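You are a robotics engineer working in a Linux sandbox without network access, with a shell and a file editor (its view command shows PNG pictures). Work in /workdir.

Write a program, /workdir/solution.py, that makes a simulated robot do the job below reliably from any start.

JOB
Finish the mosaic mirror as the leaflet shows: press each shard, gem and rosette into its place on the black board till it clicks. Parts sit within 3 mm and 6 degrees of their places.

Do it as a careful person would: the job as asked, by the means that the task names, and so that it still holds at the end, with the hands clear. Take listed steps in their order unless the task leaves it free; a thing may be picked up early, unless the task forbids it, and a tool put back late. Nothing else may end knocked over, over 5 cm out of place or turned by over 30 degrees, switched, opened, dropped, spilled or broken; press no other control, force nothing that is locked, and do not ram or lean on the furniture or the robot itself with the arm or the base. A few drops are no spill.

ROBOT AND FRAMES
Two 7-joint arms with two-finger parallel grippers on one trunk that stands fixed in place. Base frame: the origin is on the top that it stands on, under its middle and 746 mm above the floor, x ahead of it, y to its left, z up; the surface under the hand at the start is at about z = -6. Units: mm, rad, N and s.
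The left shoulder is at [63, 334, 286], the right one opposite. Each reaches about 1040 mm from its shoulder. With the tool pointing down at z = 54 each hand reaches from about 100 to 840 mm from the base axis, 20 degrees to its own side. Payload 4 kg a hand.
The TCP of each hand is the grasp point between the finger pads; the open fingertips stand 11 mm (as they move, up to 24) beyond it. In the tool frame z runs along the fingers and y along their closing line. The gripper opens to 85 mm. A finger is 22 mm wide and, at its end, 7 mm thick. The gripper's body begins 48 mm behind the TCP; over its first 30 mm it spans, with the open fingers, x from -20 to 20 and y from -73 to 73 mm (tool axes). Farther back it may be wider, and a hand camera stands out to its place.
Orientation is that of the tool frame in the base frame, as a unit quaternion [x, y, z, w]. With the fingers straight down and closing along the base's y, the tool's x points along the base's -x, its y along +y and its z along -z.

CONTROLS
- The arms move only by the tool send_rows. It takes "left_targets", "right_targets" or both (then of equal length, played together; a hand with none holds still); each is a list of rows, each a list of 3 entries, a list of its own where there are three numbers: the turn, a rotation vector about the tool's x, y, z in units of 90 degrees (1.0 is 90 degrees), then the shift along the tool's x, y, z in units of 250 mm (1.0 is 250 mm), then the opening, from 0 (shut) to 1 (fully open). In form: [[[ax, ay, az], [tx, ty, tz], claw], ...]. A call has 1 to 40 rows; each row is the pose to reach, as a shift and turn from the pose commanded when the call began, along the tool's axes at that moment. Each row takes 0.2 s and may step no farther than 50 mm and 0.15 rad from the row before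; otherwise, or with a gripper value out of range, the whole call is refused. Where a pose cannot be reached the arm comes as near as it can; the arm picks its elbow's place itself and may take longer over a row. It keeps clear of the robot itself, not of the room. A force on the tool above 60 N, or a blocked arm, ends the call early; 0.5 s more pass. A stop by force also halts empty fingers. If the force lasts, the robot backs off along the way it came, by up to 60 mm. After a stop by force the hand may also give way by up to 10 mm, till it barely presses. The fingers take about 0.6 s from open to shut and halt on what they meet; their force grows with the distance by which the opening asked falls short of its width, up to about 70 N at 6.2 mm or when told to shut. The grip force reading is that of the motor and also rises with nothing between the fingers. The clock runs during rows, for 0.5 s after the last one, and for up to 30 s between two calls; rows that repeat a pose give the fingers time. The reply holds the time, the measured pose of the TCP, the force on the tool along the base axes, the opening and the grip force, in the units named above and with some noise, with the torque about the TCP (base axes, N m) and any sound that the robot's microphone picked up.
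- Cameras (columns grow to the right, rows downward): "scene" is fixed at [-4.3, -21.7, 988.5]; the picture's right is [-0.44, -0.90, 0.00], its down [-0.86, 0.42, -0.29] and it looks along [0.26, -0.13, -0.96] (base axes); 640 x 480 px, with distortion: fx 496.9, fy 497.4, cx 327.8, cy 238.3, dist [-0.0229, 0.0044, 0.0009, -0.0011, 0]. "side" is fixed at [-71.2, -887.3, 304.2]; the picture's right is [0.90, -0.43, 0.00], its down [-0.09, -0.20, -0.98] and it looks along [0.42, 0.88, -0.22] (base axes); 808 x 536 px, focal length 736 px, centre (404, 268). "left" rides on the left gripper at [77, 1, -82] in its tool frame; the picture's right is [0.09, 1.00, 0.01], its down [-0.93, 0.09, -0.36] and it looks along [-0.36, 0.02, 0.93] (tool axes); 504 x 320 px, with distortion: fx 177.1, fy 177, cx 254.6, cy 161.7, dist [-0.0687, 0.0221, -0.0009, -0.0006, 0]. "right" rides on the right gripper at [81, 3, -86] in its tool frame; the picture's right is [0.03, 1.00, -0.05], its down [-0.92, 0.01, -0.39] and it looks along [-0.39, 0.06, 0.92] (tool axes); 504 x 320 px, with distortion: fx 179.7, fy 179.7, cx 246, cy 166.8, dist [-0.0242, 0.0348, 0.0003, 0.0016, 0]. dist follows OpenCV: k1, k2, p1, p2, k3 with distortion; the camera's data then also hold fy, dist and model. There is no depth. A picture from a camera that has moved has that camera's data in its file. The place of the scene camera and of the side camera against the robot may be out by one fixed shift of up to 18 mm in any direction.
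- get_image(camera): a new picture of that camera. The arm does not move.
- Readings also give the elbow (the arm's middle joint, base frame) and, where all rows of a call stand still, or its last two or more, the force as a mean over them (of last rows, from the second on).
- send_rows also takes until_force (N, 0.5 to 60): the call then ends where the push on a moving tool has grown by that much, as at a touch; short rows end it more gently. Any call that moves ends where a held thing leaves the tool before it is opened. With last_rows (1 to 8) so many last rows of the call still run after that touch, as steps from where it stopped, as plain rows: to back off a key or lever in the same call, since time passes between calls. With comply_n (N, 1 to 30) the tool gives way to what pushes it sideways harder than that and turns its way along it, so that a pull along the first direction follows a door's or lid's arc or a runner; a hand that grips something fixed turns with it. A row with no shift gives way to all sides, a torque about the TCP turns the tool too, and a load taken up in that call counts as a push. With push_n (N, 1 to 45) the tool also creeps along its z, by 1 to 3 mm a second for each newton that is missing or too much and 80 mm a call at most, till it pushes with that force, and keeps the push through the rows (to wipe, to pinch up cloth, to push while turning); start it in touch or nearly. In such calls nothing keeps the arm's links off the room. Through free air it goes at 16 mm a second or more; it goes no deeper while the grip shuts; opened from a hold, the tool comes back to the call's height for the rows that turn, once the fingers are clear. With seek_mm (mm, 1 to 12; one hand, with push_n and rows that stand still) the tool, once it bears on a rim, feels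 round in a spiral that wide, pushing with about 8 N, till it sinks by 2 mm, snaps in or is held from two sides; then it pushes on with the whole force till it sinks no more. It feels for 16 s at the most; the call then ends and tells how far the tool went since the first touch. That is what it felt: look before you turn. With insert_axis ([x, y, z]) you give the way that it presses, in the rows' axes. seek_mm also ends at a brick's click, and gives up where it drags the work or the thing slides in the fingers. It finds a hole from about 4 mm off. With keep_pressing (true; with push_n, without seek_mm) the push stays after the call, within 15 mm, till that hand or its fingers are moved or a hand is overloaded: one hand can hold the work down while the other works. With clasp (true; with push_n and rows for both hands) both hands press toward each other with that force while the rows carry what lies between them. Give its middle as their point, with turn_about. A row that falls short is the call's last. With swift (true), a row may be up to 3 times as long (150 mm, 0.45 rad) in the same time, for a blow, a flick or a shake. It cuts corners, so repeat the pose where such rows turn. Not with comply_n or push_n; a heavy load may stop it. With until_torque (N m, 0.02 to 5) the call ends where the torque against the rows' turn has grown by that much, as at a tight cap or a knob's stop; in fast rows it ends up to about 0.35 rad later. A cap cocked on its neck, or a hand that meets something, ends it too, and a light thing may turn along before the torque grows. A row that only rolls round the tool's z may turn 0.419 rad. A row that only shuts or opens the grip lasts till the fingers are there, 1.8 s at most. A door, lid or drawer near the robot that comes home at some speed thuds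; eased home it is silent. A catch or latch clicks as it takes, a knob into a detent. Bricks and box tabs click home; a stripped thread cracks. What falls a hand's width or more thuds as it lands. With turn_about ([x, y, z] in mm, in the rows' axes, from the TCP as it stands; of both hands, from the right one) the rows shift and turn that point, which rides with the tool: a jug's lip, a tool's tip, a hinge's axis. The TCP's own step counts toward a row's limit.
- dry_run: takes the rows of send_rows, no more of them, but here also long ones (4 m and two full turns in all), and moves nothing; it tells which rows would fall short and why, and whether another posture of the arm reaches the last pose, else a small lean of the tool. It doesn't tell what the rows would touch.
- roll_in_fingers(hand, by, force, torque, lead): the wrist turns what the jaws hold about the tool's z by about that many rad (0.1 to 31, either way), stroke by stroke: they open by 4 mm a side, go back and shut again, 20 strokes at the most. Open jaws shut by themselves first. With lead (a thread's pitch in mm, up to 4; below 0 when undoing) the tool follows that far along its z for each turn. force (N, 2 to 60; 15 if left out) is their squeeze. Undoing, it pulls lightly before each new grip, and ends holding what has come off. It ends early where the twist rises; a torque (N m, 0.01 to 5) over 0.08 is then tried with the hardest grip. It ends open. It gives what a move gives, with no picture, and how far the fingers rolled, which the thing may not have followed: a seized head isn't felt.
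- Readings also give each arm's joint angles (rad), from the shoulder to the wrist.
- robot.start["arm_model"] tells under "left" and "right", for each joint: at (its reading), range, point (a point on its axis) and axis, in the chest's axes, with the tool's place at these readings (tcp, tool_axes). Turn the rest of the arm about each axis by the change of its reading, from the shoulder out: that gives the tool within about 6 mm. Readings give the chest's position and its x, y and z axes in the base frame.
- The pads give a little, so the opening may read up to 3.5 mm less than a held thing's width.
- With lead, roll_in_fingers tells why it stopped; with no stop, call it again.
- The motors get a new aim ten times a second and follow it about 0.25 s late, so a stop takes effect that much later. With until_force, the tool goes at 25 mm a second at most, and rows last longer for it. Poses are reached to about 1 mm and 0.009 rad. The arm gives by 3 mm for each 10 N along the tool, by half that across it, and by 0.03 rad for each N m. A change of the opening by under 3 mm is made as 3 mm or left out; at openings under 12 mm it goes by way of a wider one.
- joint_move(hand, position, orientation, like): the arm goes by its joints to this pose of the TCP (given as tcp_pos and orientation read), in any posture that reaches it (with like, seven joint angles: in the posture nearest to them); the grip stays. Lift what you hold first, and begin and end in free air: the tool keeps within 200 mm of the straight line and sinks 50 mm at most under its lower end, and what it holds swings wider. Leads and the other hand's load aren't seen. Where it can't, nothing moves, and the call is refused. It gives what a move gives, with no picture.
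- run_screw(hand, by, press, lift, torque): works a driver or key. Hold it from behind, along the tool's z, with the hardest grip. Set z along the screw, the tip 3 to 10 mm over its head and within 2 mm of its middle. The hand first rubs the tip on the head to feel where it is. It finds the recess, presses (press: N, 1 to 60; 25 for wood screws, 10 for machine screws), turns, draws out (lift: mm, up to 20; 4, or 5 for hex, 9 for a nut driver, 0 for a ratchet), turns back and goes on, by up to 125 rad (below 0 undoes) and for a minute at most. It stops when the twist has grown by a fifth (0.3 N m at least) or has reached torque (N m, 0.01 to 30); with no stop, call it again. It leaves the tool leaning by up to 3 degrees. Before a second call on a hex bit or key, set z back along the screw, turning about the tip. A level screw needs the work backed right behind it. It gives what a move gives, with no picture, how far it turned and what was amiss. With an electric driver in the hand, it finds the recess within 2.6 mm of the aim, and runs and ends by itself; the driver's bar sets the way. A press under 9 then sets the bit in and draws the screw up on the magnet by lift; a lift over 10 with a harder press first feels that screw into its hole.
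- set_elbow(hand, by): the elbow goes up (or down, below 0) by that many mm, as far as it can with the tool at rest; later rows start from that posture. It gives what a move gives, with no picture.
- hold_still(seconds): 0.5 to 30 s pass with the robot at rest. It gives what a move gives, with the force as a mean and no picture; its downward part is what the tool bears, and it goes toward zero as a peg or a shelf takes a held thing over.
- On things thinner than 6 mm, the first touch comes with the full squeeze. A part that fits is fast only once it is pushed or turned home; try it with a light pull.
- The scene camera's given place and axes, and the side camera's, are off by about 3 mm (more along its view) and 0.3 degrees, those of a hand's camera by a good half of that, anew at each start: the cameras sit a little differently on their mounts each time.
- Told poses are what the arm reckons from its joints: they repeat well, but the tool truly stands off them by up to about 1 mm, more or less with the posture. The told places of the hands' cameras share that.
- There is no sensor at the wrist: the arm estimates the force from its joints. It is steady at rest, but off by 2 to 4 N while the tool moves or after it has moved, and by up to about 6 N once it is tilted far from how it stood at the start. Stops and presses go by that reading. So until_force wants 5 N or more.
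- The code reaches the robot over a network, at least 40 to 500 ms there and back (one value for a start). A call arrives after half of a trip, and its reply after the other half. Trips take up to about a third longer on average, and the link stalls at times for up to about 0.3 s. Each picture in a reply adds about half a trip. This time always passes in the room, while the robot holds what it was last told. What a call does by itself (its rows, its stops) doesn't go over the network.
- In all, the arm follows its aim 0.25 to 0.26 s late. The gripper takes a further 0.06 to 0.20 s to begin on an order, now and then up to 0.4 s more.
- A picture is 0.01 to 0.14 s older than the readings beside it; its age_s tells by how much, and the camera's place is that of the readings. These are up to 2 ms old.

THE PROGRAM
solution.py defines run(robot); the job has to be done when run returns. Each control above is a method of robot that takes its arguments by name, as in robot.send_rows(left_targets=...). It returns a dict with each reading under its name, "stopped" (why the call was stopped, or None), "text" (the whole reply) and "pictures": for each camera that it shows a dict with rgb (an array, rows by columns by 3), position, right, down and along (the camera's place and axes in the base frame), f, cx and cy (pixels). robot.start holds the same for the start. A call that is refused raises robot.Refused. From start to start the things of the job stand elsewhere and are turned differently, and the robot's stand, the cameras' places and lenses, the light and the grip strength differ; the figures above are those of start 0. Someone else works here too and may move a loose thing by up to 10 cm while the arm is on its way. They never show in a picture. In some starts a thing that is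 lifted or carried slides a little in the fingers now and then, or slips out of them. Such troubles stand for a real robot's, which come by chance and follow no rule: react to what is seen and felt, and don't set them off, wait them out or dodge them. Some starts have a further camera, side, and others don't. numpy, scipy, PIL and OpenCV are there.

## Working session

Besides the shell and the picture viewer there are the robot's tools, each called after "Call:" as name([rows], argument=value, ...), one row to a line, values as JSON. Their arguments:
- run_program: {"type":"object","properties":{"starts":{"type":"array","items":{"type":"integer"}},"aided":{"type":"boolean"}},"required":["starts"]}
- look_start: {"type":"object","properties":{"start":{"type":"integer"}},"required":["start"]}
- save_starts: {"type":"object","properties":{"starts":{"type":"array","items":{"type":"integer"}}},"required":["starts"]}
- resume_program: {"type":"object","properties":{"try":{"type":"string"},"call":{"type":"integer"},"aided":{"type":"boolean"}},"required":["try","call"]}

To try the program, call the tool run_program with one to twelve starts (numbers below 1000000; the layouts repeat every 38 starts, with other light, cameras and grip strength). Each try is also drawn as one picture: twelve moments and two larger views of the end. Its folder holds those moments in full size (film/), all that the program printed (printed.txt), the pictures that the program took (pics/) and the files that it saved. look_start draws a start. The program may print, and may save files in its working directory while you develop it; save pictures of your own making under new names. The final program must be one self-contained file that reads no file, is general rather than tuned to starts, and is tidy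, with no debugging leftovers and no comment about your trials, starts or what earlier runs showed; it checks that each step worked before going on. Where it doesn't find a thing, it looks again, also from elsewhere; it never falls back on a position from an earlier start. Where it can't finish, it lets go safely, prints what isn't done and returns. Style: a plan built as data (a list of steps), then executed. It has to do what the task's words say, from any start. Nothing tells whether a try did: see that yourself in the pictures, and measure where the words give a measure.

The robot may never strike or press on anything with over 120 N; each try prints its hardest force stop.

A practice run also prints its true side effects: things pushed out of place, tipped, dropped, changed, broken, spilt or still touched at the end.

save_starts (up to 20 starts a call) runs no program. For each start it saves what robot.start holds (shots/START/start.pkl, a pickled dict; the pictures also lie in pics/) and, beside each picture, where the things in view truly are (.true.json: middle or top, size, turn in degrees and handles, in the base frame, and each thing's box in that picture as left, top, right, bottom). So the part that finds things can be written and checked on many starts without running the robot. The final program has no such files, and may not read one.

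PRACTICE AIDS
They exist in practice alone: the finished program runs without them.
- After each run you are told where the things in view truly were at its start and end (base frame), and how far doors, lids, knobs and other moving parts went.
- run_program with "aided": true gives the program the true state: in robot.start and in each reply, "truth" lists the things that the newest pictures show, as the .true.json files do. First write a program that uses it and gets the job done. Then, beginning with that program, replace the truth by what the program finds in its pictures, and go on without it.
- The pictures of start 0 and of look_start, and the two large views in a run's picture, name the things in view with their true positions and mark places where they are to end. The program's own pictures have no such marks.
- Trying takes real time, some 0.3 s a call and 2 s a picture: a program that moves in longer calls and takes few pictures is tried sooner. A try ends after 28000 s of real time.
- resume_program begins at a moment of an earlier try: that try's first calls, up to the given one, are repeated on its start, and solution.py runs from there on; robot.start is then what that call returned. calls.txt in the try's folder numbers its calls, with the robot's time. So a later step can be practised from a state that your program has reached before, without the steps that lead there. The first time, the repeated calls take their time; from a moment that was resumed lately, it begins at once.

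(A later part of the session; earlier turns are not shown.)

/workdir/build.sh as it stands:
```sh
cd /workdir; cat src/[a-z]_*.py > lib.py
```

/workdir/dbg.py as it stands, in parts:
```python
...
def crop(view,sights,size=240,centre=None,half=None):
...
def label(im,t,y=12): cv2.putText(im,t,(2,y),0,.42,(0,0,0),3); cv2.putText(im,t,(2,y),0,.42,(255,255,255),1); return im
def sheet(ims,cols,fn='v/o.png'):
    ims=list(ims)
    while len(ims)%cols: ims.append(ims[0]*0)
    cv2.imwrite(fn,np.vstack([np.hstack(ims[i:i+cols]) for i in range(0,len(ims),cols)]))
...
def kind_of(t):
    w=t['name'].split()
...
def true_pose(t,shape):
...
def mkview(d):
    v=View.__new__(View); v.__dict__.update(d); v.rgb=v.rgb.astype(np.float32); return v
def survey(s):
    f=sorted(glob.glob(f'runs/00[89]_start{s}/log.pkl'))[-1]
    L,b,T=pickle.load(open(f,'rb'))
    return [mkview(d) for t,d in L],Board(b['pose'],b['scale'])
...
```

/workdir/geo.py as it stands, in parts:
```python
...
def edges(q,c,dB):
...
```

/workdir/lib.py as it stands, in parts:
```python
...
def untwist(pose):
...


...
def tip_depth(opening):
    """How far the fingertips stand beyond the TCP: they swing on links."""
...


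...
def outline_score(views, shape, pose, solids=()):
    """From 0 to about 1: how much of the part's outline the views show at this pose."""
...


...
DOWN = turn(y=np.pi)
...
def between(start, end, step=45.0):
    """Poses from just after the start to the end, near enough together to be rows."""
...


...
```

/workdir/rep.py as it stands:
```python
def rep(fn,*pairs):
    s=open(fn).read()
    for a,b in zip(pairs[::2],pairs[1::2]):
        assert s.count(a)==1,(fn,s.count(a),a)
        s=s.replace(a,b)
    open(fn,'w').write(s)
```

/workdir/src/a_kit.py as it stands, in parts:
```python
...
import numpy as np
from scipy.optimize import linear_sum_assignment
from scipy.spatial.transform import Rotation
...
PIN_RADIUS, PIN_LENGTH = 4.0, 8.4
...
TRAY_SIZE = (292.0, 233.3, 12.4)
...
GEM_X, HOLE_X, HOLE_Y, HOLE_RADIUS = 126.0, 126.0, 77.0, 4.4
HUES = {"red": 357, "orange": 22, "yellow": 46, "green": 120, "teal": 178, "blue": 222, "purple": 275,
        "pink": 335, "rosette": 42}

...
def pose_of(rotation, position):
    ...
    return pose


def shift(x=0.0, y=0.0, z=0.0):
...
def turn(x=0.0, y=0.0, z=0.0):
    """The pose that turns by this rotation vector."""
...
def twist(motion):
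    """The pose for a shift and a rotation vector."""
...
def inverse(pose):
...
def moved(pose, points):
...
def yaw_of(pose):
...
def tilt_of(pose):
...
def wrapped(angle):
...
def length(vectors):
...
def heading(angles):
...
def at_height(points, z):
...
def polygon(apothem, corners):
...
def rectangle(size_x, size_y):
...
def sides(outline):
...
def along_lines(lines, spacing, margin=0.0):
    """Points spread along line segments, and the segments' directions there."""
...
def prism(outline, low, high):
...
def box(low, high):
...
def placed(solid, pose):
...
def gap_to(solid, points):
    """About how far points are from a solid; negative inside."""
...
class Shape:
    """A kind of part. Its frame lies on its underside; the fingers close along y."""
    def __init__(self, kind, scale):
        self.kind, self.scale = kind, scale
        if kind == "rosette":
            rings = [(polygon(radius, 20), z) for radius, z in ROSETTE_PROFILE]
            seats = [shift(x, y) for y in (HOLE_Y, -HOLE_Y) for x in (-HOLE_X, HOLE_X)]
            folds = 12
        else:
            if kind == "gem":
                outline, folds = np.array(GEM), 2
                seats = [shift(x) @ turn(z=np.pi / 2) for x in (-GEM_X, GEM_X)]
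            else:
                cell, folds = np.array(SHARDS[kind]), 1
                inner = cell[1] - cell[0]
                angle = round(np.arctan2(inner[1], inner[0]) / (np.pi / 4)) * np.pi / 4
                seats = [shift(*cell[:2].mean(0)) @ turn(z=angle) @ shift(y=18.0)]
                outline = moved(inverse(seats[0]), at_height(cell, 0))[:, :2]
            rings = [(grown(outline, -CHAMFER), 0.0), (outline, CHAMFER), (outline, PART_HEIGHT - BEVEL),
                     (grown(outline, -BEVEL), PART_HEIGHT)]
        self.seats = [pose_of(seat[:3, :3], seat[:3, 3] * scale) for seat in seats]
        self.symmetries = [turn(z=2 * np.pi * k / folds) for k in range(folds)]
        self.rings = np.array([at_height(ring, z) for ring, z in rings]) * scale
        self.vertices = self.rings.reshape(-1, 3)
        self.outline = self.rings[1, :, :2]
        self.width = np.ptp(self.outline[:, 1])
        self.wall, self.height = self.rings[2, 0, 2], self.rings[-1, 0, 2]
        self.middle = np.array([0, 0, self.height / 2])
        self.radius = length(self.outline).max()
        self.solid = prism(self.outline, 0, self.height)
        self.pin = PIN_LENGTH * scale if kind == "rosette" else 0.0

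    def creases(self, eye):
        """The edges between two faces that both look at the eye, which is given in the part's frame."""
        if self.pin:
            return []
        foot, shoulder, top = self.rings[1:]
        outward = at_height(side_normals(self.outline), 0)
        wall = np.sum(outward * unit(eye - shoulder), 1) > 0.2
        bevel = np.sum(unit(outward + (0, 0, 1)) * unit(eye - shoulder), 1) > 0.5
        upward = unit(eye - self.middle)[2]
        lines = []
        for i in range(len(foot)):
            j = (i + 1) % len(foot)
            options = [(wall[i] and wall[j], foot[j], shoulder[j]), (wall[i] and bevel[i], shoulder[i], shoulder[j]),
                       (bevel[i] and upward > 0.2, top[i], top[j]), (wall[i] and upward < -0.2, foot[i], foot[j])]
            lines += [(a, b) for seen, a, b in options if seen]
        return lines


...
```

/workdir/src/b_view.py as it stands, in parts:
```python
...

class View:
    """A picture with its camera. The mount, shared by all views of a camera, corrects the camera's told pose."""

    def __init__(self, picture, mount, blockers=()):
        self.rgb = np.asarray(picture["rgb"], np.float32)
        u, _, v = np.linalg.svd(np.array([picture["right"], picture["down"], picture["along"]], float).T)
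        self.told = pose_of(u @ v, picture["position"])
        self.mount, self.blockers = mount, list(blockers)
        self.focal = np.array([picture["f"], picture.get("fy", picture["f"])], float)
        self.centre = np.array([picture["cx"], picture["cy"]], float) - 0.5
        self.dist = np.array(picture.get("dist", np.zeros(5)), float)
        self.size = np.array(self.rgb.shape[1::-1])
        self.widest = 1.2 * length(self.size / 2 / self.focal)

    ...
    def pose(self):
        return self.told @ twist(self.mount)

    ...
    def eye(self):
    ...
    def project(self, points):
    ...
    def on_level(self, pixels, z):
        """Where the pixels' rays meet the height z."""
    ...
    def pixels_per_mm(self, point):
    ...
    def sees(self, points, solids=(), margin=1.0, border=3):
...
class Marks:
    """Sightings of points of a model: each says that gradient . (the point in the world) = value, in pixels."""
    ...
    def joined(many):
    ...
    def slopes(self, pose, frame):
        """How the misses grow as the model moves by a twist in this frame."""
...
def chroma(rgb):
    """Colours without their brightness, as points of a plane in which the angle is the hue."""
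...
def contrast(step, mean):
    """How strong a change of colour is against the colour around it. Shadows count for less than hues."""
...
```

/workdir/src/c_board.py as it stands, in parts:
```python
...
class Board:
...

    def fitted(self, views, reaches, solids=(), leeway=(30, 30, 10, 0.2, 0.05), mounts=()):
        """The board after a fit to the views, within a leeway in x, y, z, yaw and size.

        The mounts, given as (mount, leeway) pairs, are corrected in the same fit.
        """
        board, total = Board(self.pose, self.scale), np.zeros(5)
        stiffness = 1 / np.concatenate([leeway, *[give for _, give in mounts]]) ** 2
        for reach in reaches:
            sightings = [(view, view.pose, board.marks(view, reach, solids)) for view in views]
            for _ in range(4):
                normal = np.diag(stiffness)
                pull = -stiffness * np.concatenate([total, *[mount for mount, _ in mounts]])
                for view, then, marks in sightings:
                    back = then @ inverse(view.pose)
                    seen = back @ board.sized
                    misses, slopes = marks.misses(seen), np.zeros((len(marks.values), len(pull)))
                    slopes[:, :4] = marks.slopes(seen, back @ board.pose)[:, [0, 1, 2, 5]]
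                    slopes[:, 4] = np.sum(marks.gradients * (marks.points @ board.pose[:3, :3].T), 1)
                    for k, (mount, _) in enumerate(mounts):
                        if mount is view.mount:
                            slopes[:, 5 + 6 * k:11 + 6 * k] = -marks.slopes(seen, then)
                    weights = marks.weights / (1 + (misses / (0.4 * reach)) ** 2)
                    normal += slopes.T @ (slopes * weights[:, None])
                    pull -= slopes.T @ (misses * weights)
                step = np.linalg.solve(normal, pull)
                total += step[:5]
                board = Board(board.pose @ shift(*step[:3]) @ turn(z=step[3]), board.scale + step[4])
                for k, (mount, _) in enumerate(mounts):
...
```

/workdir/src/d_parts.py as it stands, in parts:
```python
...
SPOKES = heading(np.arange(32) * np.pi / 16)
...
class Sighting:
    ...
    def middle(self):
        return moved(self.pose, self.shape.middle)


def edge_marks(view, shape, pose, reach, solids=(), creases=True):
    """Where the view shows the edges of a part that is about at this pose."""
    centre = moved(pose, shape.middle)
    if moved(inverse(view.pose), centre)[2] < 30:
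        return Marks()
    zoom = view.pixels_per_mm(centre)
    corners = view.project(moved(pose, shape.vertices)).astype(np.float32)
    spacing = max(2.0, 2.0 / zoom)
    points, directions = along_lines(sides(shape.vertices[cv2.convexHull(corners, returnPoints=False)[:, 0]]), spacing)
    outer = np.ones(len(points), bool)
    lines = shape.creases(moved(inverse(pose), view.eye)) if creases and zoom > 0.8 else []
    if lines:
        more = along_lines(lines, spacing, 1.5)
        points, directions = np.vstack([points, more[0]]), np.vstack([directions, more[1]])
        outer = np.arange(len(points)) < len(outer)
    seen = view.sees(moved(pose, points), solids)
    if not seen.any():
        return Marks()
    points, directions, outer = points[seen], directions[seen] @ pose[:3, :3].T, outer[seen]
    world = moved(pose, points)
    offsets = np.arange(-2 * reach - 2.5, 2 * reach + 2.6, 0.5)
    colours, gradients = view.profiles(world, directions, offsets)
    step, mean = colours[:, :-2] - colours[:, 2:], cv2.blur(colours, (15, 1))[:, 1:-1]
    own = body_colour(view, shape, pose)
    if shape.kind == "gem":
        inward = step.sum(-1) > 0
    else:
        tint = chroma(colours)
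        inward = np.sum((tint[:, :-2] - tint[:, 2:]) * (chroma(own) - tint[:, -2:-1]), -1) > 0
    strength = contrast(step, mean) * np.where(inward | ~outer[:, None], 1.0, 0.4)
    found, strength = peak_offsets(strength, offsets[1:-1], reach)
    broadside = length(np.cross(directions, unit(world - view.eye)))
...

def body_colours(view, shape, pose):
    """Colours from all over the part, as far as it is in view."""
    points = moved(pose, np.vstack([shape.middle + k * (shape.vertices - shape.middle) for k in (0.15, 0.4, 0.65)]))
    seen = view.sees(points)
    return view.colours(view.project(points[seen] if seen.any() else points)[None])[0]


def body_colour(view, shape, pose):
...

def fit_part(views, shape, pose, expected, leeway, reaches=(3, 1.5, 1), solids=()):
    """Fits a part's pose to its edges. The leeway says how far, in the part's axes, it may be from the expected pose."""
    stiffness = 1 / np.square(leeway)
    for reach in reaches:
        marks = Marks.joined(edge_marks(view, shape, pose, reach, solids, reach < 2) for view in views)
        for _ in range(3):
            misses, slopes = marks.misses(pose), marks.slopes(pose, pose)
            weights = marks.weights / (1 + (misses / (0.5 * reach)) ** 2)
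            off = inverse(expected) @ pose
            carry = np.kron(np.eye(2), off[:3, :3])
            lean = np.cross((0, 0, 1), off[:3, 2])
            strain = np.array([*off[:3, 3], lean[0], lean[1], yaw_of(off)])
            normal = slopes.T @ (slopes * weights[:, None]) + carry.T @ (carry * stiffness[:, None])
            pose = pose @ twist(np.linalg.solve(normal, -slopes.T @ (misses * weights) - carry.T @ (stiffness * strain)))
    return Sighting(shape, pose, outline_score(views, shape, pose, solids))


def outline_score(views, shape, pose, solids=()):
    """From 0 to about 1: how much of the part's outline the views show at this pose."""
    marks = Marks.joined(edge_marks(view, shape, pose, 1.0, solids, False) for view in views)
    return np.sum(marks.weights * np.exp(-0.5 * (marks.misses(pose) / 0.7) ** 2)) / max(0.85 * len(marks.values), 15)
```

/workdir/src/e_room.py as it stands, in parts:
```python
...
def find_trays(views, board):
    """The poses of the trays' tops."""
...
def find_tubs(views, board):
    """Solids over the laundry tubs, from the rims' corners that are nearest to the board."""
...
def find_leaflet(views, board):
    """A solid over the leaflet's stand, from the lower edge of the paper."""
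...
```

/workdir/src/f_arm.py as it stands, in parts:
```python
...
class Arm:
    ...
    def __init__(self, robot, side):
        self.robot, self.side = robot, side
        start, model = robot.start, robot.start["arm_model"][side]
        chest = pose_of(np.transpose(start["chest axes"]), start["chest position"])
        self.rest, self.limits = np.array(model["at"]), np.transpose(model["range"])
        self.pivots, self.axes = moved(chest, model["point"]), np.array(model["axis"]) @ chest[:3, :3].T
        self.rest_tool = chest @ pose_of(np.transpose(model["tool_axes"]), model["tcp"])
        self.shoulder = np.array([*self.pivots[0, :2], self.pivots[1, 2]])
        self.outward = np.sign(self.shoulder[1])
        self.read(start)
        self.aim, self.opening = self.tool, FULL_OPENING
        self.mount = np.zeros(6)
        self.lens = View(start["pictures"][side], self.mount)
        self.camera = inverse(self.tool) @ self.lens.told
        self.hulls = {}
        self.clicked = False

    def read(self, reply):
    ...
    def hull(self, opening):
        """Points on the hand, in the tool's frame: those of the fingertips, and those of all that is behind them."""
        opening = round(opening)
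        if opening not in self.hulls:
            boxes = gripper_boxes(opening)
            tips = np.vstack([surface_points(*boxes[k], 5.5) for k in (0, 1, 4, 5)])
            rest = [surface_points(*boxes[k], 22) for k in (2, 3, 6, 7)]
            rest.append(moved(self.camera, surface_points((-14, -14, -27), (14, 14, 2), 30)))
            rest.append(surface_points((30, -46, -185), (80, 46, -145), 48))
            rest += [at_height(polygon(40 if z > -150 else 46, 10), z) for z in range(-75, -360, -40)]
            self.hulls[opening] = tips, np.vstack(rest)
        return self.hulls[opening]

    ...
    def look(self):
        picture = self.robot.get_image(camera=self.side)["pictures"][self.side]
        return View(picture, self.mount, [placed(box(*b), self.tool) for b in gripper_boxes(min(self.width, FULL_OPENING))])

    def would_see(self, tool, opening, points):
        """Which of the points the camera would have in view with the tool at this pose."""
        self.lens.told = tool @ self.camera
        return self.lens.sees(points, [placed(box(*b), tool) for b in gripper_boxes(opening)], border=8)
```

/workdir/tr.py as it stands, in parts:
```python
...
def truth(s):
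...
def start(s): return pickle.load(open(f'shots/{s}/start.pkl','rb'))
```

```bash
cd /workdir && python - <<'EOF'
from rep import rep
rep('src/a_kit.py','''HUES = {"red": 357, "orange": 22, "yellow": 46, "green": 120, "teal": 178, "blue": 222, "purple": 275,
        "pink": 335, "rosette": 42}''','''HUES = {"red": 0, "orange": 26, "yellow": 56, "green": 112, "teal": 180, "blue": 232, "purple": 270,
        "pink": 340, "rosette": 44}''')
rep('src/b_view.py','''class View:
    """A picture with its camera. The mount, shared by all views of a camera, corrects the camera's told pose."""

    def __init__(self, picture, mount, blockers=()):''','''@dataclass(eq=False)
class Camera:
    """What is learnt about a camera: the twist from its told pose to its true one, and how it shows grey."""
    leeway: tuple
    mount: np.ndarray = field(default_factory=lambda: np.zeros(6))
    grey: np.ndarray = field(default_factory=lambda: np.ones(3))


class View:
    """A picture with its camera's data. The blockers are solids that may stand in front of what is looked for."""

    def __init__(self, picture, camera, blockers=()):''',
'self.mount, self.blockers = mount, list(blockers)','self.camera, self.blockers = camera, list(blockers)',
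'twist(self.mount)','twist(self.camera.mount)')
rep('src/c_board.py','0.2, 0.05), mounts=()):','0.2, 0.05), cameras=()):',
'The mounts, given as (mount, leeway) pairs, are corrected in the same fit.','The mounts of the given cameras are corrected in the same fit.',
'[give for _, give in mounts]','[camera.leeway for camera in cameras]',
'[mount for mount, _ in mounts]','[camera.mount for camera in cameras]',
'''                    for k, (mount, _) in enumerate(mounts):
                        if mount is view.mount:''','''                    for k, camera in enumerate(cameras):
                        if camera is view.camera:''',
'''                for k, (mount, _) in enumerate(mounts):
                    mount +=''','''                for k, camera in enumerate(cameras):
                    camera.mount +=''')
rep('src/f_arm.py','''        self.mount = np.zeros(6)
        self.lens = View(start["pictures"][side], self.mount)
        self.camera = inverse(self.tool) @ self.lens.told''','''        self.camera = Camera((3, 3, 3, 0.004, 0.004, 0.004))
        self.lens = View(start["pictures"][side], self.camera)
        self.bracket = inverse(self.tool) @ self.lens.told''','moved(self.camera, surf','moved(self.bracket, surf',
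'View(picture, self.mount,','View(picture, self.camera,','tool @ self.camera','tool @ self.bracket')
rep('src/d_parts.py','''    marks = Marks.joined(edge_marks(view, shape, pose, 1.0, solids, False) for view in views)
    return np.sum(marks.weights * np.exp(-0.5 * (marks.misses(pose) / 0.7) ** 2)) / max(0.85 * len(marks.values), 15)
''','''    shown, count = 0.0, 0
    for view in views:
        marks = edge_marks(view, shape, pose, 1.2, solids, False)
        misses = marks.misses(pose)
        weighted = marks.gradients * (marks.weights / (1 + misses ** 2))[:, None]
        misses -= marks.gradients @ np.linalg.solve(weighted.T @ marks.gradients + 2 * np.eye(3), weighted.T @ misses)
        shown, count = shown + np.sum(marks.weights * np.exp(-0.5 * (misses / 0.7) ** 2)), count + len(misses)
    return shown / max(0.85 * count, 15)


def colour_miss(kind, colour, camera):
    """How unlike this kind of part a colour is: about 1 where it can hardly be."""
    tint = chroma(colour / camera.grey)
    strength = length(tint)
    if kind == "gem":
        return (strength / 0.11) ** 2
    hue = wrapped(np.arctan2(tint[1], tint[0]) - np.radians(HUES[kind]))
    pale, deep = (0.08, 0.2) if kind == "pink" else (0.15, 1.0)
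    return (hue / 0.85) ** 2 + (max(pale - strength, 0) / (0.75 * pale)) ** 2 + (max(strength - deep, 0) / 0.15) ** 2


def blobs(view, z, solids):
    """The outlines of patches that stand out by their colour, and could be parts at about this height."""
    rgb = cv2.GaussianBlur(view.rgb, (0, 0), 0.7) / view.camera.grey.astype(np.float32)
    tint, light = chroma(rgb), rgb.mean(-1) / np.median(rgb)
    channels = [(np.log(rgb.min(-1) + 10), 0.1), (np.log(rgb.max(-1) + 10), 0.12)]
    for direction in heading(np.radians([0, 35, 70, 130, 190, 240, 300])).astype(np.float32):
        channels += [(tint @ direction, 0.04), (tint @ direction * light, 0.07)]
    found = {}
    for channel, step in channels:
        for level in np.arange(np.percentile(channel[::4, ::4], 15), channel.max(), step):
            for contour in cv2.findContours((channel > level).astype(np.uint8), cv2.RETR_LIST, cv2.CHAIN_APPROX_SIMPLE)[0]:
                area = -cv2.contourArea(contour, oriented=True)
                if area > 35 and area > 0.8 * cv2.contourArea(hull := cv2.convexHull(contour)):
                    found[tuple(np.array(cv2.boundingRect(hull)) // 2)] = hull[:, 0].astype(float), area
    rated = []
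    for hull, area in found.values():
        place = view.on_level((hull.min(0) + hull.max(0)) / 2, z)[0]
        if (250 < area / view.pixels_per_mm(place) ** 2 < 6500 and -50 < place[0] < 760 and abs(place[1]) < 760
                and view.sees(place[None], solids, margin=-6)[0]):
            pixels, directions = along_lines(sides(hull), 2.0)
            inside, outside = view.colours(pixels + np.array([-1.0, 2.0])[:, None, None] * directions[:, ::-1] * (1, -1))
            rated.append((np.percentile(contrast(inside - outside, (inside + outside) / 2), [15, 40]).mean(), hull, place))
    kept = []
    for rating, hull, place in sorted(rated, key=lambda entry: -entry[0]):
        extent = (hull @ SPOKES.T).max(0)
        if rating > 0.04 and all(np.abs(extent - other).max() > 2 + 4 * view.pixels_per_mm(place) for _, other in kept):
            kept.append((hull, extent))
    return [hull for hull, _ in kept]


def matches(view, hull, shape, rest):
    """The poses, turned about the vertical from a rest pose, whose outlines are like the hull, with their misses."""
    extent = (hull @ SPOKES.T).max(0) + 0.5
    middle = moved(rest, shape.middle)
    place = view.on_level(extent @ SPOKES / 16, middle[2])[0]
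    upright = tilt_of(rest) < 0.01
    yaws = np.arange(0, 2 * np.pi / (len(shape.symmetries) if upright else 1) - 0.01, np.pi / 30)
    poses = np.array([shift(*place) @ turn(z=yaw) @ shift(*-middle) @ rest for yaw in yaws])
    corners = view.project(shape.vertices @ poses[:, :3, :3].transpose(0, 2, 1) + poses[:, None, :3, 3])
    misses = extent - (corners @ SPOKES.T).max(1)
    slides = misses @ SPOKES / 16
    misses = np.sqrt(np.mean((misses - slides @ SPOKES.T) ** 2, 1)) / (view.pixels_per_mm(place) + 0.3)
    best = np.flatnonzero((misses <= np.roll(misses, 1)) & (misses <= np.roll(misses, -1)) & (misses < 2.4))
    return [(misses[k], shift(*view.on_level(view.project(place) + slides[k], place[2])[0] - place) @ poses[k]) for k in best]
''')
s=open('dbg.py').read()
s=s.replace("v.rgb=v.rgb.astype(np.float32); return v","""v.rgb=v.rgb.astype(np.float32)
    if 'mount' in d: v.camera=CAMS.setdefault(tuple(d['mount']),Camera(None,d['mount']))
    return v
CAMS={}""")
open('dbg.py','w').write(s)
EOF
cat >> src/e_room.py <<'EOF'


class Bench:
    """What is known about the work: the board, the trays, what stands around them, and the parts."""
    POST = [prism(polygon(52, 8), -50, 140), box((0, -36, 80), (80, 36, 135)), box((-250, -40, 0), (35, 40, 1200))]

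    def __init__(self, board):
        self.board, self.shapes = board, {}
        self.trays, self.fixtures, self.loose, self.seated = [], [], [], []

    def survey(self, views):
        """Finds the trays, the tubs and the leaflet. The trays tell how each camera shows grey."""
        self.shapes = self.shapes or {kind: Shape(kind, self.board.scale) for kind in [*HUES, "gem"]}
        self.trays = find_trays(views, self.board)
        self.fixtures = find_tubs(views, self.board) + [find_leaflet(views, self.board)]
        patch = at_height(np.mgrid[-100:101:20, -80:81:20].reshape(2, -1).T, 0)
        points = np.vstack([moved(tray, patch) for tray in self.trays or [self.board.pose]])
        for camera in {view.camera for view in views}:
            colours = np.vstack([view.colours(view.project(points)[None])[0][view.sees(points, self.fixtures)]
                                 for view in views if view.camera is camera])
            if len(colours) > 30:
                camera.grey = np.median((colours + 1) / (colours.mean(1, keepdims=True) + 1), 0)

    def supports(self):
        """The solids that parts may lie on."""
        tray = prism(rectangle(*TRAY_SIZE[:2]) * self.board.scale, -50, 0)
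        return [np.array([(0, 0, 1, -self.board.table)]), *[placed(tray, pose) for pose in self.trays], *self.board.solids()]

    def parts(self):
        return self.loose + [Sighting(shape, self.board.pose @ seat) for shape, seat in self.seated]

    def solids(self, without=None):
        parts = [placed(part.shape.solid, part.pose) for part in self.parts() if part is not without]
        return self.supports() + parts + self.fixtures + self.POST

    def level(self, points):
        """The height of the supports under these points."""
        low = at_height(np.asarray(points)[..., :2], self.board.table - 1)
        return np.max([np.where(gap_to(solid, low) <= 0, -solid[-1, 3], -np.inf) for solid in self.supports()], 0)

    def wanted(self):
        """The shapes of all parts that are not yet in the board."""
        return [shape for shape in self.shapes.values()
                for _ in range(len(shape.seats) - sum(done is shape for done, _ in self.seated))]

    def views_of(self, views, shape, pose, share=0.6):
        return [view for view in views if view.sees(moved(pose, shape.rings[2]), self.fixtures, -6).mean() > share]

    def refit(self, views, shape, pose, reaches=(4, 2.5, 1.5)):
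        """Fits a loose part to the views: flat on what is under it, unless it clearly lies askew."""
        views = sorted(self.views_of(views, shape, pose), key=lambda view: length(view.eye - pose[:3, 3]))[:4]
        if not views:
            return Sighting(shape, pose)
        spin = 1e-3 if shape.pin else 0.5
        free = fit_part(views, shape, pose, pose, (20, 20, 3, 0.15, 0.15, spin), reaches)
        free = fit_part(views, shape, free.pose, free.pose, (20, 20, 2, 0.1, 0.1, spin), (2.5, 1.5, 1))
        flat = shift(*free.middle[:2], self.level(free.middle)) @ turn(z=yaw_of(free.pose))
        flat = fit_part(views, shape, flat, flat, (20, 20, 0.05, 1e-4, 1e-4, spin), (2.5, 1.5, 1))
        best = flat if flat.score > free.score - (0.1 if tilt_of(free.pose) < 0.09 else 0.04) else free
        miss = np.median([colour_miss(shape.kind, body_colour(view, shape, best.pose), view.camera) for view in views])
        best.score -= 0.25 * miss
        return best

    def guesses(self, views, shapes):
        """Shapes and poses that may explain the blobs in the views: a few for each place."""
        found, seated = [], self.parts()[len(self.loose):]
        for view in views:
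            for hull in blobs(view, self.board.table + 16, self.fixtures):
                centre = hull.mean(0)
                place = view.on_level(centre, self.board.table + 18)[0]
                if any(gap_to(placed(part.shape.solid, part.pose), place) < 0 for part in seated):
                    continue
                colour = np.median(view.colours((centre + 0.5 * (hull - centre))[None])[0], 0)
                for shape in shapes:
                    unlike = colour_miss(shape.kind, colour, view.camera)
                    if unlike < 1.2:
                        found += [(miss + unlike, shape, pose)
                                  for miss, pose in matches(view, hull, shape, shift(z=self.level(place)))]
        kept = []
        for _, shape, pose in sorted(found, key=lambda entry: entry[0]):
            near = [(other, at) for other, at in kept if length(at[:2, 3] - pose[:2, 3]) < 18]
            if len(near) < 6 and not any(other is shape and shape.alike(at, pose, 5, 0.3) for other, at in near):
                kept.append((shape, pose))
        return kept

    def locate(self, views):
        """Finds the loose parts anew. Those that were known and are out of these views are kept."""
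        wanted = self.wanted()
        sightings = [self.refit(views, part.shape, part.pose) if self.views_of(views, part.shape, part.pose, 0.9)
                     else Sighting(part.shape, part.pose, min(part.score, 0.55)) for part in self.loose]
        sightings += [self.refit(views, shape, pose) for shape, pose in self.guesses(views, set(wanted))]
        places = []
        for sighting in sorted(sightings, key=lambda s: -s.score):
            if sighting.score > 0.4:
                solid = placed(sighting.shape.solid, sighting.pose)
                place = next((place for place in places if gap_to(solid, place[0].middle) < 8), None)
                places.append([sighting]) if place is None else place.append(sighting)
        table = [[next((s for s in place if s.shape is shape), None) for shape in wanted] for place in places]
        scores = np.reshape([[s.score - 0.35 if s else 0 for s in row] for row in table], (len(places), len(wanted)))
        self.loose = [table[i][j] for i, j in zip(*linear_sum_assignment(scores, maximize=True)) if table[i][j]]
EOF
python - <<'EOF'
from rep import rep
rep('src/a_kit.py','''    def creases(self, eye):''','''    def alike(self, pose, other, distance, angle):
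        """Whether two poses of this part are the same, within a distance and an angle."""
        off = inverse(pose) @ other
        likeness = max(np.trace((off @ symmetry)[:3, :3]) for symmetry in self.symmetries)
        return length(off[:3, 3]) < distance and likeness > 1 + 2 * np.cos(angle)

    def creases(self, eye):''')
EOF
sh build.sh; cat > t8.py <<'EOF'
from dbg import *; from tr import *
import time,sys
ims=[]
for s in [2,5,6,10,11,17,18,37]:
    V,b=survey(s); vs=[V[k] for k in(0,1,2,3,7,8,9)]
    B=Bench(b); B.survey(vs); t=time.time(); B.locate(vs); t=time.time()-t
    o=[]
    for tr in truth(s):
        k=kind_of(tr)
        if not k: continue
        P=true_pose(tr,B.shapes[k]); c=[p for p in B.loose if p.shape.kind==k and length(p.pose[:3,3]-P[:3,3])<25]
        if not c: o.append(f'MISSING {k}'); continue
        p=c[0]; d=p.middle-moved(P,p.shape.middle); n=len(p.shape.symmetries); dy=np.degrees(wrapped(n*(yaw_of(p.pose)-yaw_of(P)))/n)*(n<12); tl=np.degrees(tilt_of(p.pose))
        if length(d)>2 or abs(dy)>3 or p.score<.65 or tl>2 or tr['tilt']>2: o.append(f"{k} {p.score:.2f} {d.round(0)} yaw {dy:.0f} tilt {tl:.0f}/{tr['tilt']}")
    print(s,f'{t:.1f}s',len(B.loose),'; '.join(o))
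EOF
python t8.py
```

```text
2 8.1s 14 red 0.72 [-1.  1. -1.] yaw -1 tilt 22/18; MISSING gem
5 9.3s 14 yellow 0.94 [1. 1. 2.] yaw 1 tilt 6/0; MISSING gem
6 10.9s 14 yellow 0.73 [-0. -0. -3.] yaw 0 tilt 5/0; teal 0.84 [-2.  1. -0.] yaw -0 tilt 14/0; orange 0.79 [-2.  1. -0.] yaw -1 tilt 0/0; green 0.95 [-1.  0. -2.] yaw -1 tilt 12/0; gem 0.77 [-0. -2. -0.] yaw -0 tilt 0/0; gem 0.73 [0. 2. 2.] yaw -2 tilt 22/0; rosette 0.84 [-1. -2.  0.] yaw 0 tilt 0/0; rosette 0.85 [-1. -2.  0.] yaw -0 tilt 0/0
10 9.6s 14 blue 1.02 [ 0. -1.  5.] yaw 0 tilt 20/0; yellow 0.84 [-1.  0. -1.] yaw 0 tilt 12/14; orange 0.74 [ 1. -2. -0.] yaw -1 tilt 0/0; red 0.79 [-0. -1.  0.] yaw 1 tilt 14/11; MISSING gem
11 9.7s 14 blue 0.89 [1. 2. 1.] yaw 1 tilt 0/0; yellow 0.71 [1. 0. 1.] yaw 0 tilt 13/12; teal 0.89 [-0.  1.  3.] yaw -0 tilt 6/0; orange 0.74 [-1. -2. -4.] yaw 0 tilt 23/24; purple 0.92 [0. 2. 1.] yaw 0 tilt 0/0; red 0.90 [0. 1. 2.] yaw 1 tilt 6/0; gem 0.84 [-1.  1.  8.] yaw 2 tilt 18/0; gem 0.80 [1. 1. 1.] yaw -2 tilt 29/29; rosette 0.88 [ 1.  2. -0.] yaw -0 tilt 0/0
17 11.4s 14 green 0.92 [ 0. -1.  3.] yaw 1 tilt 5/0; rosette 0.90 [-1. -2.  0.] yaw -0 tilt 0/0; rosette 0.79 [-2. -0. -1.] yaw 0 tilt 7/0
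18 9.1s 14 yellow 0.78 [-0.  1.  5.] yaw -1 tilt 25/0
37 10.0s 14 yellow 0.84 [1. 1. 5.] yaw -1 tilt 25/25; teal 0.83 [-1.  1.  3.] yaw 0 tilt 5/0; red 0.64 [-4.  1. -0.] yaw 1 tilt 11/11; gem 0.82 [-0.  1.  3.] yaw -4 tilt 18/18; gem 0.78 [-2. -0.  7.] yaw 0 tilt 16/0; rosette 0.71 [-1.  2.  1.] yaw -0 tilt 0/0
```

```bash
cd /workdir && cat > t9.py <<'EOF'
from dbg import *; from tr import *
ims=[]
for s,k,xy in [(6,'teal',None),(10,'blue',None),(11,'gem',(252,-348)),(18,'yellow',None),(2,'gem','f'),(10,'gem','f')]:
    V,b=survey(s); vs=[V[k] for k in(0,1,2,3,7,8,9)]
    B=Bench(b); B.survey(vs); B.locate(vs)
    T=[true_pose(t,B.shapes[k]) for t in truth(s) if kind_of(t)==k]
    c=[p for p in B.loose if p.shape.kind==k]
    if xy=='f': p=max(c,key=lambda p:min(length(p.pose[:3,3]-P[:3,3]) for P in T)); print(p.pose[:3,3],p.score,[B.refit(vs,p.shape,P).score for P in T])
    else: p=min(c,key=lambda p:length(p.pose[:2,3]-(xy or 0)))
    P=min(T,key=lambda P:length(p.pose[:3,3]-P[:3,3]))
    vv=sorted(B.views_of(vs,p.shape,p.pose),key=lambda v:length(v.eye-p.pose[:3,3]))[:4]
    f=fit_part(vv,p.shape,P,P,(20,20,.05,1e-4,1e-4,.5))
    for q in (p,f): ims+=[label(crop(v,[q],200),f'{s} {outline_score([v],q.shape,q.pose):.2f}') for v in (vv*4)[:4]]
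sheet(ims,8)
EOF
python t9.py
```

```text
[188.57  23.76   8.62] 0.7616126721399431 [np.float64(0.760926914061245), np.float64(0.877749566860377)]
[264.43  56.97   9.08] 0.6853253873855578 [np.float64(0.8131745653467758), np.float64(0.647316367988908)]
```

View /workdir/v/o.png

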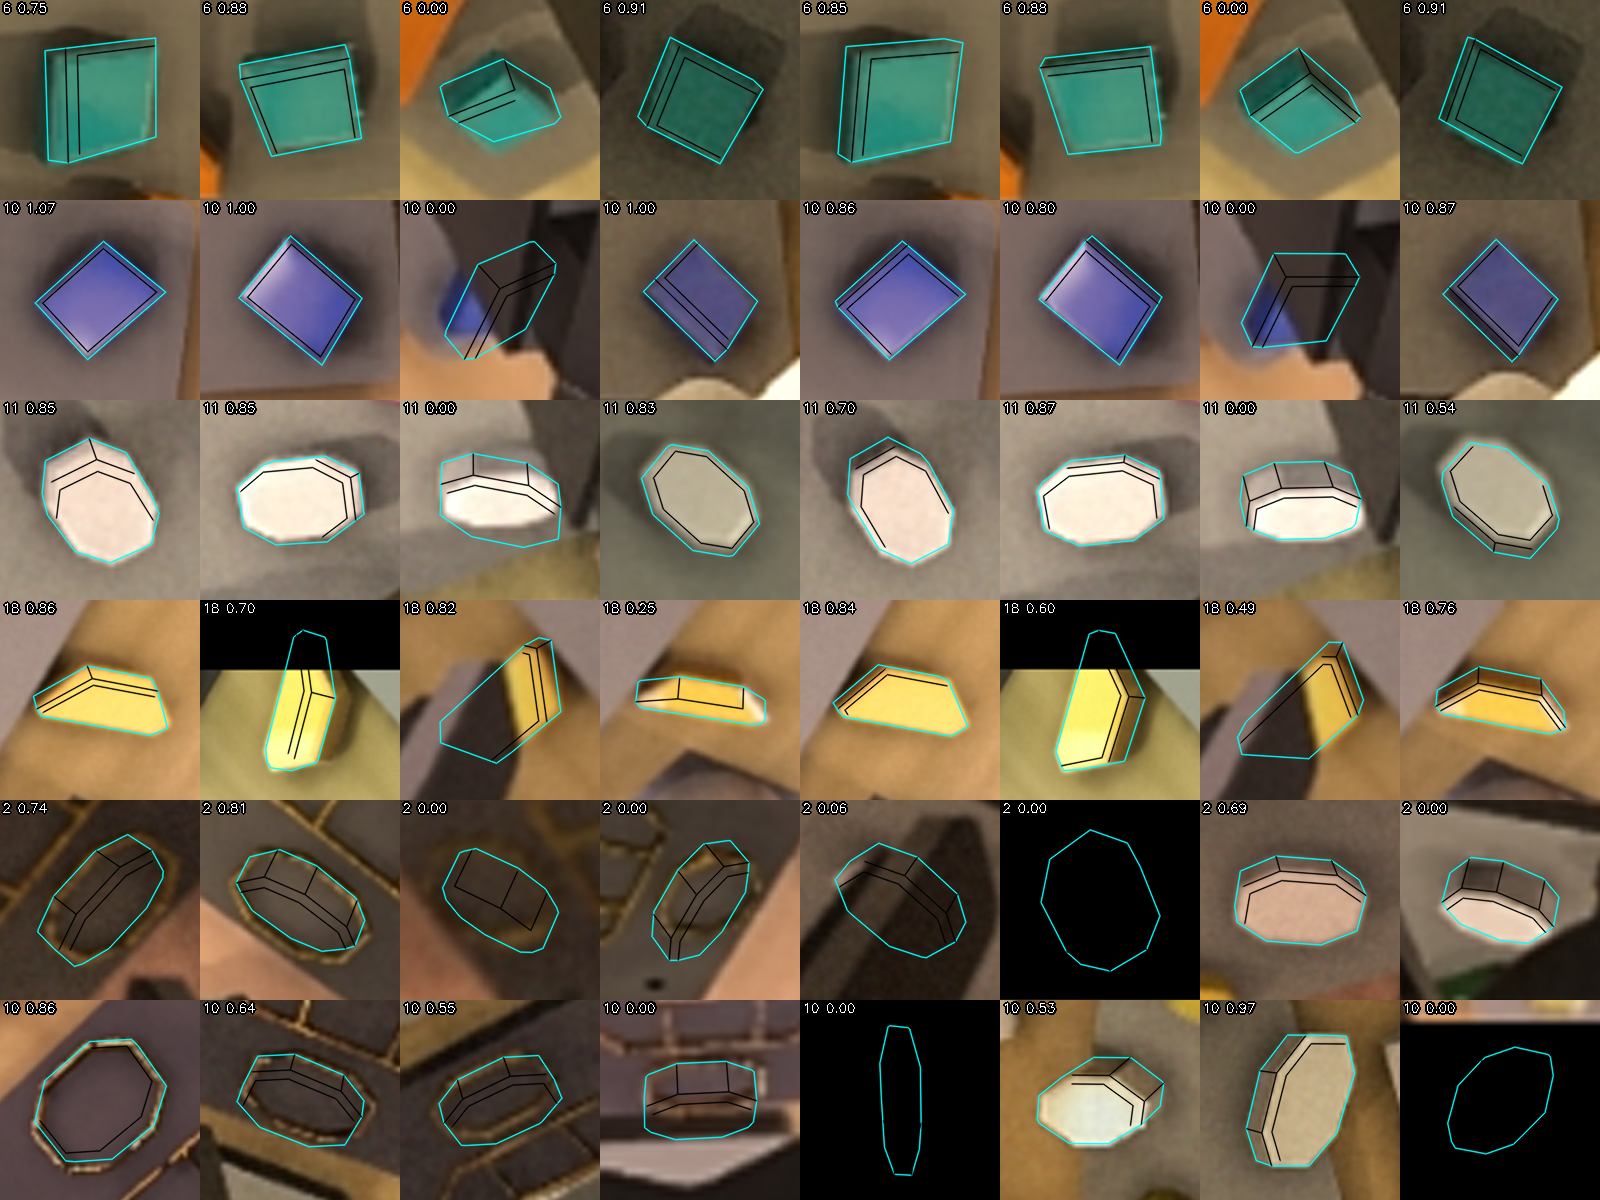

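```bash
cd /workdir && python - <<'EOF'
from rep import rep
s=open('src/e_room.py').read()
a=s.index('    def views_of('); b=s.index('    def guesses(')
s=s[:a]+'''    def settled(self, shape, pose, nudge):
        """How a part that is about at this pose would come to rest, with its weight nudged to one side."""
        in_hole = shape.pin and tilt_of(pose) < 0.3
        for _ in range(3):
            points = moved(pose, shape.rings[0] if in_hole else shape.skin)
            centre = moved(pose, shape.middle)
            x, y = (points[:, :2] - centre[:2] - nudge).T
            floor = self.level(np.tile(centre, (len(points), 1)) if in_hole else points)
            drop, *lean = linprog([1, 0, 0], np.column_stack([-np.ones(len(x)), -y, x]), points[:, 2] - floor,
                                  bounds=[(None, None), (-0.3, 0.3), (-0.3, 0.3)]).x
            pose = shift(*centre) @ shift(z=drop) @ turn(*lean) @ shift(*-centre) @ pose
            if length(lean) < 0.02:
                break
        return pose

    def views_of(self, views, shape, pose, share=0.6):
        return [view for view in views if view.sees(moved(pose, shape.skin), self.fixtures).mean() > share]

    def refit(self, views, shape, pose, reaches=(4, 2.5)):
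        """Fits a loose part to the views, in each of the ways in which it could rest there."""
        views = sorted(self.views_of(views, shape, pose), key=lambda view: length(view.eye - pose[:3, 3]))[:4]
        if not views:
            return Sighting(shape, pose)

        def fit(start, give, reaches=(2.5, 1.5, 1)):
            return fit_part(views, shape, start, start, (20, 20, 12 * give, give, give, 0.5), reaches, level=True)

        rough = fit(pose, 0.01, reaches).pose
        uneven = np.ptp(self.level(moved(rough, shape.skin))) > 2
        rests, options = [], []
        for nudge in 7 * SPOKES[::4] if uneven else [np.zeros(2)]:
            rest = self.settled(shape, rough, nudge)
            if not any(shape.alike(rest, other, 5, 0.08) for other in rests):
                rests.append(rest)
                rest = self.settled(shape, fit(rest, 0.002).pose, nudge) if uneven else rest
                options.append(fit(rest, 0.01 if tilt_of(rest) > 0.02 else 1e-4))
                options[-1].score -= 0.04 * (tilt_of(rest) > 0.02)
        if 0.3 < max(option.score for option in options) < 0.65:
            options.append(fit(fit(rough, 0.1, reaches).pose, 0.1))
            options[-1].score -= 0.2
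        best = max(options, key=lambda option: option.score)
        best.score -= 0.3 * np.median([colour_miss(shape.kind, view, outline_in(view, shape, best.pose)) for view in views])
        return best

'''+s[b:]
open('src/e_room.py','w').write(s)
rep('src/e_room.py','''                centre = hull.mean(0)
                place = view.on_level(centre, self.board.table + 18)[0]''','''                place = view.on_level(hull.mean(0), self.board.table + 18)[0]''',
'''                colour = np.median(view.colours((centre + 0.5 * (hull - centre))[None])[0], 0)
''','','colour_miss(shape.kind, colour, view.camera)','colour_miss(shape.kind, view, hull)',
'''        found, seated = [], self.parts()[len(self.loose):]''','''        found = []''',
'''any(gap_to(placed(part.shape.solid, part.pose), place) < 0 for part in seated)''','''any(gap_to(solid, place) < 0 for solid in self.mosaic())''',
'''    def supports(self):''','''    def mosaic(self):
        return [placed(shape.solid, self.board.pose @ seat) for shape, seat in self.seated]

    def supports(self):''',
'''        return [np.array([(0, 0, 1, -self.board.table)]), *[placed(tray, pose) for pose in self.trays], *self.board.solids()]

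    def parts(self):
        return self.loose + [Sighting(shape, self.board.pose @ seat) for shape, seat in self.seated]
''','''        table = np.array([(0, 0, 1, -self.board.table)])
        return [table] + [placed(tray, pose) for pose in self.trays] + self.board.solids() + self.mosaic()
''','''        parts = [placed(part.shape.solid, part.pose) for part in self.parts() if part is not without]
        return self.supports() + parts + self.fixtures + self.POST''','''        return self.supports() + [part.solid for part in self.loose if part is not without] + self.fixtures + self.POST''',
'''        low = at_height(np.asarray(points)[..., :2], self.board.table - 1)
        return np.max([np.where(gap_to(solid, low) <= 0, -solid[-1, 3], -np.inf) for solid in self.supports()], 0)''',
'''        return np.max([np.where(gap_to(solid[:-2], points) <= 0, -solid[-1, 3], self.board.table)
                       for solid in self.supports()[1:]], 0)''',
'''                solid = placed(sighting.shape.solid, sighting.pose)
                place = next((place for place in places if gap_to(solid, place[0].middle) < 8), None)''',
'''                place = next((place for place in places if gap_to(sighting.solid, place[0].middle) < 6), None)''')
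rep('src/a_kit.py','import linear_sum_assignment','import linear_sum_assignment, linprog',
'''        self.pin = PIN_LENGTH * scale if kind == "rosette" else 0.0
''','''        self.pin = PIN_LENGTH * scale if kind == "rosette" else 0.0
        more = (at_height(polygon(PIN_RADIUS * scale, 8), -self.pin) if self.pin
                else along_lines(sides(self.rings[0]) + sides(self.rings[-1]), 3.0)[0])
        self.skin = np.vstack([self.vertices, more])
''','self.middle = np.array([0, 0, self.height / 2])','''moments = cv2.moments(self.outline.astype(np.float32))
        self.middle = np.array([moments["m10"] / moments["m00"], moments["m01"] / moments["m00"], self.height / 2])''')
rep('src/d_parts.py','''        return moved(self.pose, self.shape.middle)
''','''        return moved(self.pose, self.shape.middle)

    @property
    def solid(self):
        return placed(self.shape.solid, self.pose)


def outline_in(view, shape, pose):
    return cv2.convexHull(view.project(moved(pose, shape.vertices)).astype(np.float32))[:, 0]


def ring_colour(view, hull, *sizes):
    """The usual colour along larger or smaller copies of an outline."""
    pixels = along_lines(sides(hull), 3.0)[0]
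    rings = pixels.mean(0) + np.array(sizes)[:, None, None] * (pixels - pixels.mean(0))
    return np.median(view.colours(rings), (0, 1))
''','@dataclass\nclass Sighting','@dataclass(eq=False)\nclass Sighting',
'own = body_colour(view, shape, pose)','own = ring_colour(view, cv2.convexHull(corners)[:, 0], 0.25, 0.6)',
'''def colour_miss(kind, colour, camera):
    """How unlike this kind of part a colour is: about 1 where it can hardly be."""
    tint = chroma(colour / camera.grey)
    strength = length(tint)
    if kind == "gem":
        return (strength / 0.11) ** 2
''','''def colour_miss(kind, view, hull):
    """How unlike this kind of part the colour inside an outline is: about 1 where it can hardly be."""
    colour = ring_colour(view, hull, 0.25, 0.6)
    tint = chroma(colour / view.camera.grey)
    strength = length(tint)
    if kind == "gem":
        lighter = (colour.min() + 5) / (ring_colour(view, hull, 1.4).min() + 5)
        return (strength / 0.11) ** 2 + (max(1.45 - lighter, 0) / 0.3) ** 2
''',
'''def fit_part(views, shape, pose, expected, leeway, reaches=(3, 1.5, 1), solids=()):
    """Fits a part's pose to its edges. The leeway says how far, in the part's axes, it may be from the expected pose."""
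    stiffness = 1 / np.square(leeway)
''','''def fit_part(views, shape, pose, leeway, reaches=(3, 1.5, 1), solids=(), axes=np.eye(4)):
    """Fits a part's pose to its edges. The leeway says how freely it may shift along the axes and turn about them."""
    frame = pose_of(axes[:3, :3], moved(pose, shape.middle))
    stiffness, motion, local = 1 / np.square(leeway), np.zeros(6), inverse(frame) @ pose
''','marks.slopes(pose, pose)','marks.slopes(pose, frame @ shift(*motion[:3]))',
'''            off = inverse(expected) @ pose
            carry = np.kron(np.eye(2), off[:3, :3])
            lean = np.cross((0, 0, 1), off[:3, 2])
            strain = np.array([*off[:3, 3], lean[0], lean[1], yaw_of(off)])
            normal = slopes.T @ (slopes * weights[:, None]) + carry.T @ (carry * stiffness[:, None])
            pose = pose @ twist(np.linalg.solve(normal, -slopes.T @ (misses * weights) - carry.T @ (stiffness * strain)))
''','''            normal = slopes.T @ (slopes * weights[:, None]) + np.diag(stiffness)
            motion -= np.linalg.solve(normal, slopes.T @ (misses * weights) + stiffness * motion)
            pose = frame @ twist(motion) @ local
''')
s=open('src/d_parts.py').read()
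a=s.index('def body_colours('); b=s.index('def fit_part(')
open('src/d_parts.py','w').write(s[:a]+s[b:])
rep('src/e_room.py','fit_part(views, shape, start, start, (20, 20, 12 * give, give, give, 0.5), reaches, level=True)','fit_part(views, shape, start, (20, 20, 12 * give, give, give, 0.05 if shape.pin else 0.5), reaches)')
EOF
sh build.sh; python t8.py
```

```text
2 8.4s 14 red 0.66 [-0.  1.  0.] yaw -2 tilt 18/18
5 8.9s 14 
6 10.8s 14 yellow 0.66 [ 2. -2. -0.] yaw 2 tilt 0/0; teal 0.76 [-2.  1. -0.] yaw -1 tilt 0/0; gem 0.77 [-0. -2. -0.] yaw -0 tilt 0/0; rosette 0.84 [-1. -2.  0.] yaw -0 tilt 0/0; rosette 0.85 [-1. -2.  0.] yaw -0 tilt 0/0
10 10.8s 14 yellow 0.79 [-1.  0. -1.] yaw 0 tilt 13/14; orange 0.74 [ 1. -2. -0.] yaw -1 tilt 0/0; red 0.74 [-1. -1. -1.] yaw 2 tilt 11/11; gem 0.65 [ 0.  0. -0.] yaw 1 tilt 0/0
11 10.7s 14 blue 0.89 [1. 2. 1.] yaw 1 tilt 0/0; yellow 0.68 [-0.  1.  1.] yaw -0 tilt 12/12; teal 0.85 [0. 2. 1.] yaw -0 tilt 0/0; orange 0.76 [ 0. -1. -2.] yaw 2 tilt 23/24; purple 0.92 [0. 2. 1.] yaw 0 tilt 0/0; red 0.71 [0. 1. 1.] yaw 1 tilt 5/0; gem 0.73 [-2.  0.  1.] yaw -2 tilt 0/0; gem 0.71 [ 2.  1. -0.] yaw -2 tilt 27/29; rosette 0.88 [ 1.  2. -0.] yaw -0 tilt 0/0
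17 11.1s 14 rosette 0.90 [-1. -2.  0.] yaw -0 tilt 0/0; rosette 0.73 [-2.  1.  0.] yaw 0 tilt 0/0
18 11.1s 14 
37 13.0s 14 yellow 0.76 [-1.  2.  2.] yaw 2 tilt 23/25; orange 0.69 [1. 4. 1.] yaw -0 tilt 0/0; red 0.58 [-2.  1.  1.] yaw 1 tilt 11/11; gem 0.74 [1. 2. 1.] yaw -3 tilt 18/18; gem 0.59 [-3. -1.  1.] yaw 2 tilt 0/0; rosette 0.74 [-1.  2.  1.] yaw -0 tilt 0/0
```

```bash
cd /workdir && tail -14 runs/005_start3/calls.txt | head -4; cat > exp2.py <<'EOF'
np.set_printoptions(precision=1,suppress=True,linewidth=170)
def run(robot):
    def mv(d,claw=0,n=2,rot=(0,0,0),**k):
        r=robot.send_rows(left_targets=[[list(rot),list(np.array(d)/250),claw]]*n,**k)
        print(d,r['t'],r['left_tcp_pos'],r['left_contact_force'],r.get('heard'),r['stopped'])
        return r
    r=mv((2,1,21)); keys=set(r)
    r=mv((0,0,0),n=3,push_n=12,seek_mm=4); print({k:v for k,v in r.items() if k not in keys})
    r=mv((0,0,0),claw=.45); r=mv((0,0,-45),claw=.45)
    def tool(r): return pose_of(Rotation.from_quat(r['left_orientation']).as_matrix(),r['left_tcp_pos'])
    aim=[tool(r)]
    def go(P,claw=0,step=30,**k):
        rows=[untwist(inverse(aim[0])@p) for p in between(aim[0],P,step)]
        r=robot.send_rows(left_targets=[[list(m[3:]/np.pi*2),list(m[:3]/250),claw] for m in rows],**k)
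        aim[0]=tool(r) if r['stopped'] else P
        return r
    def tr():
        T=robot.get_image(camera='left')['truth']; t=[t for t in T if 'yellow' in t['name']][0]; print(t['centre'],t['yaw'],t['tilt'],[t['centre'] for t in T if 'first' in t['name']]); return t
    def drag(p,d,over):
        P=shift(*p)@shift(z=tip_depth(0))@turn(z=1.0)@DOWN
        go(shift(z=40)@P); tr(); go(shift(z=6)@P); r=go(shift(z=-6)@P,step=4,until_force=5); r=go(shift(z=-over)@aim[0]); print(r['left_contact_force'])
        r=go(shift(*d)@aim[0],step=8); print(r['left_contact_force'],r['stopped']); go(shift(z=40)@aim[0]); return tr()
    t=drag((283,215,28),(0,-40),2.5)
    sh=Shape('yellow',1.0175); P=shift(*t['centre'])@turn(z=np.radians(t['yaw']))@shift(1.6,0,-8+5+tip_depth(36))@DOWN
    go(shift(z=40)@P,.65); go(P,.65,10); go(P); go(shift(z=40)@P)
    Q=shift(165,60,P[2,3]-12)@turn(z=.5)@DOWN; go(shift(z=52)@Q); go(Q,0,10); go(Q,.6); go(shift(z=40)@Q,.6)
    drag((165,60,15),(0,-40),2.5)
EOF
cat lib.py exp2.py > solution.py
```

```text
187 259.3 s send_rows
188 259.8 s get_image
189 262.2 s send_rows
190 263.8 s send_rows
```

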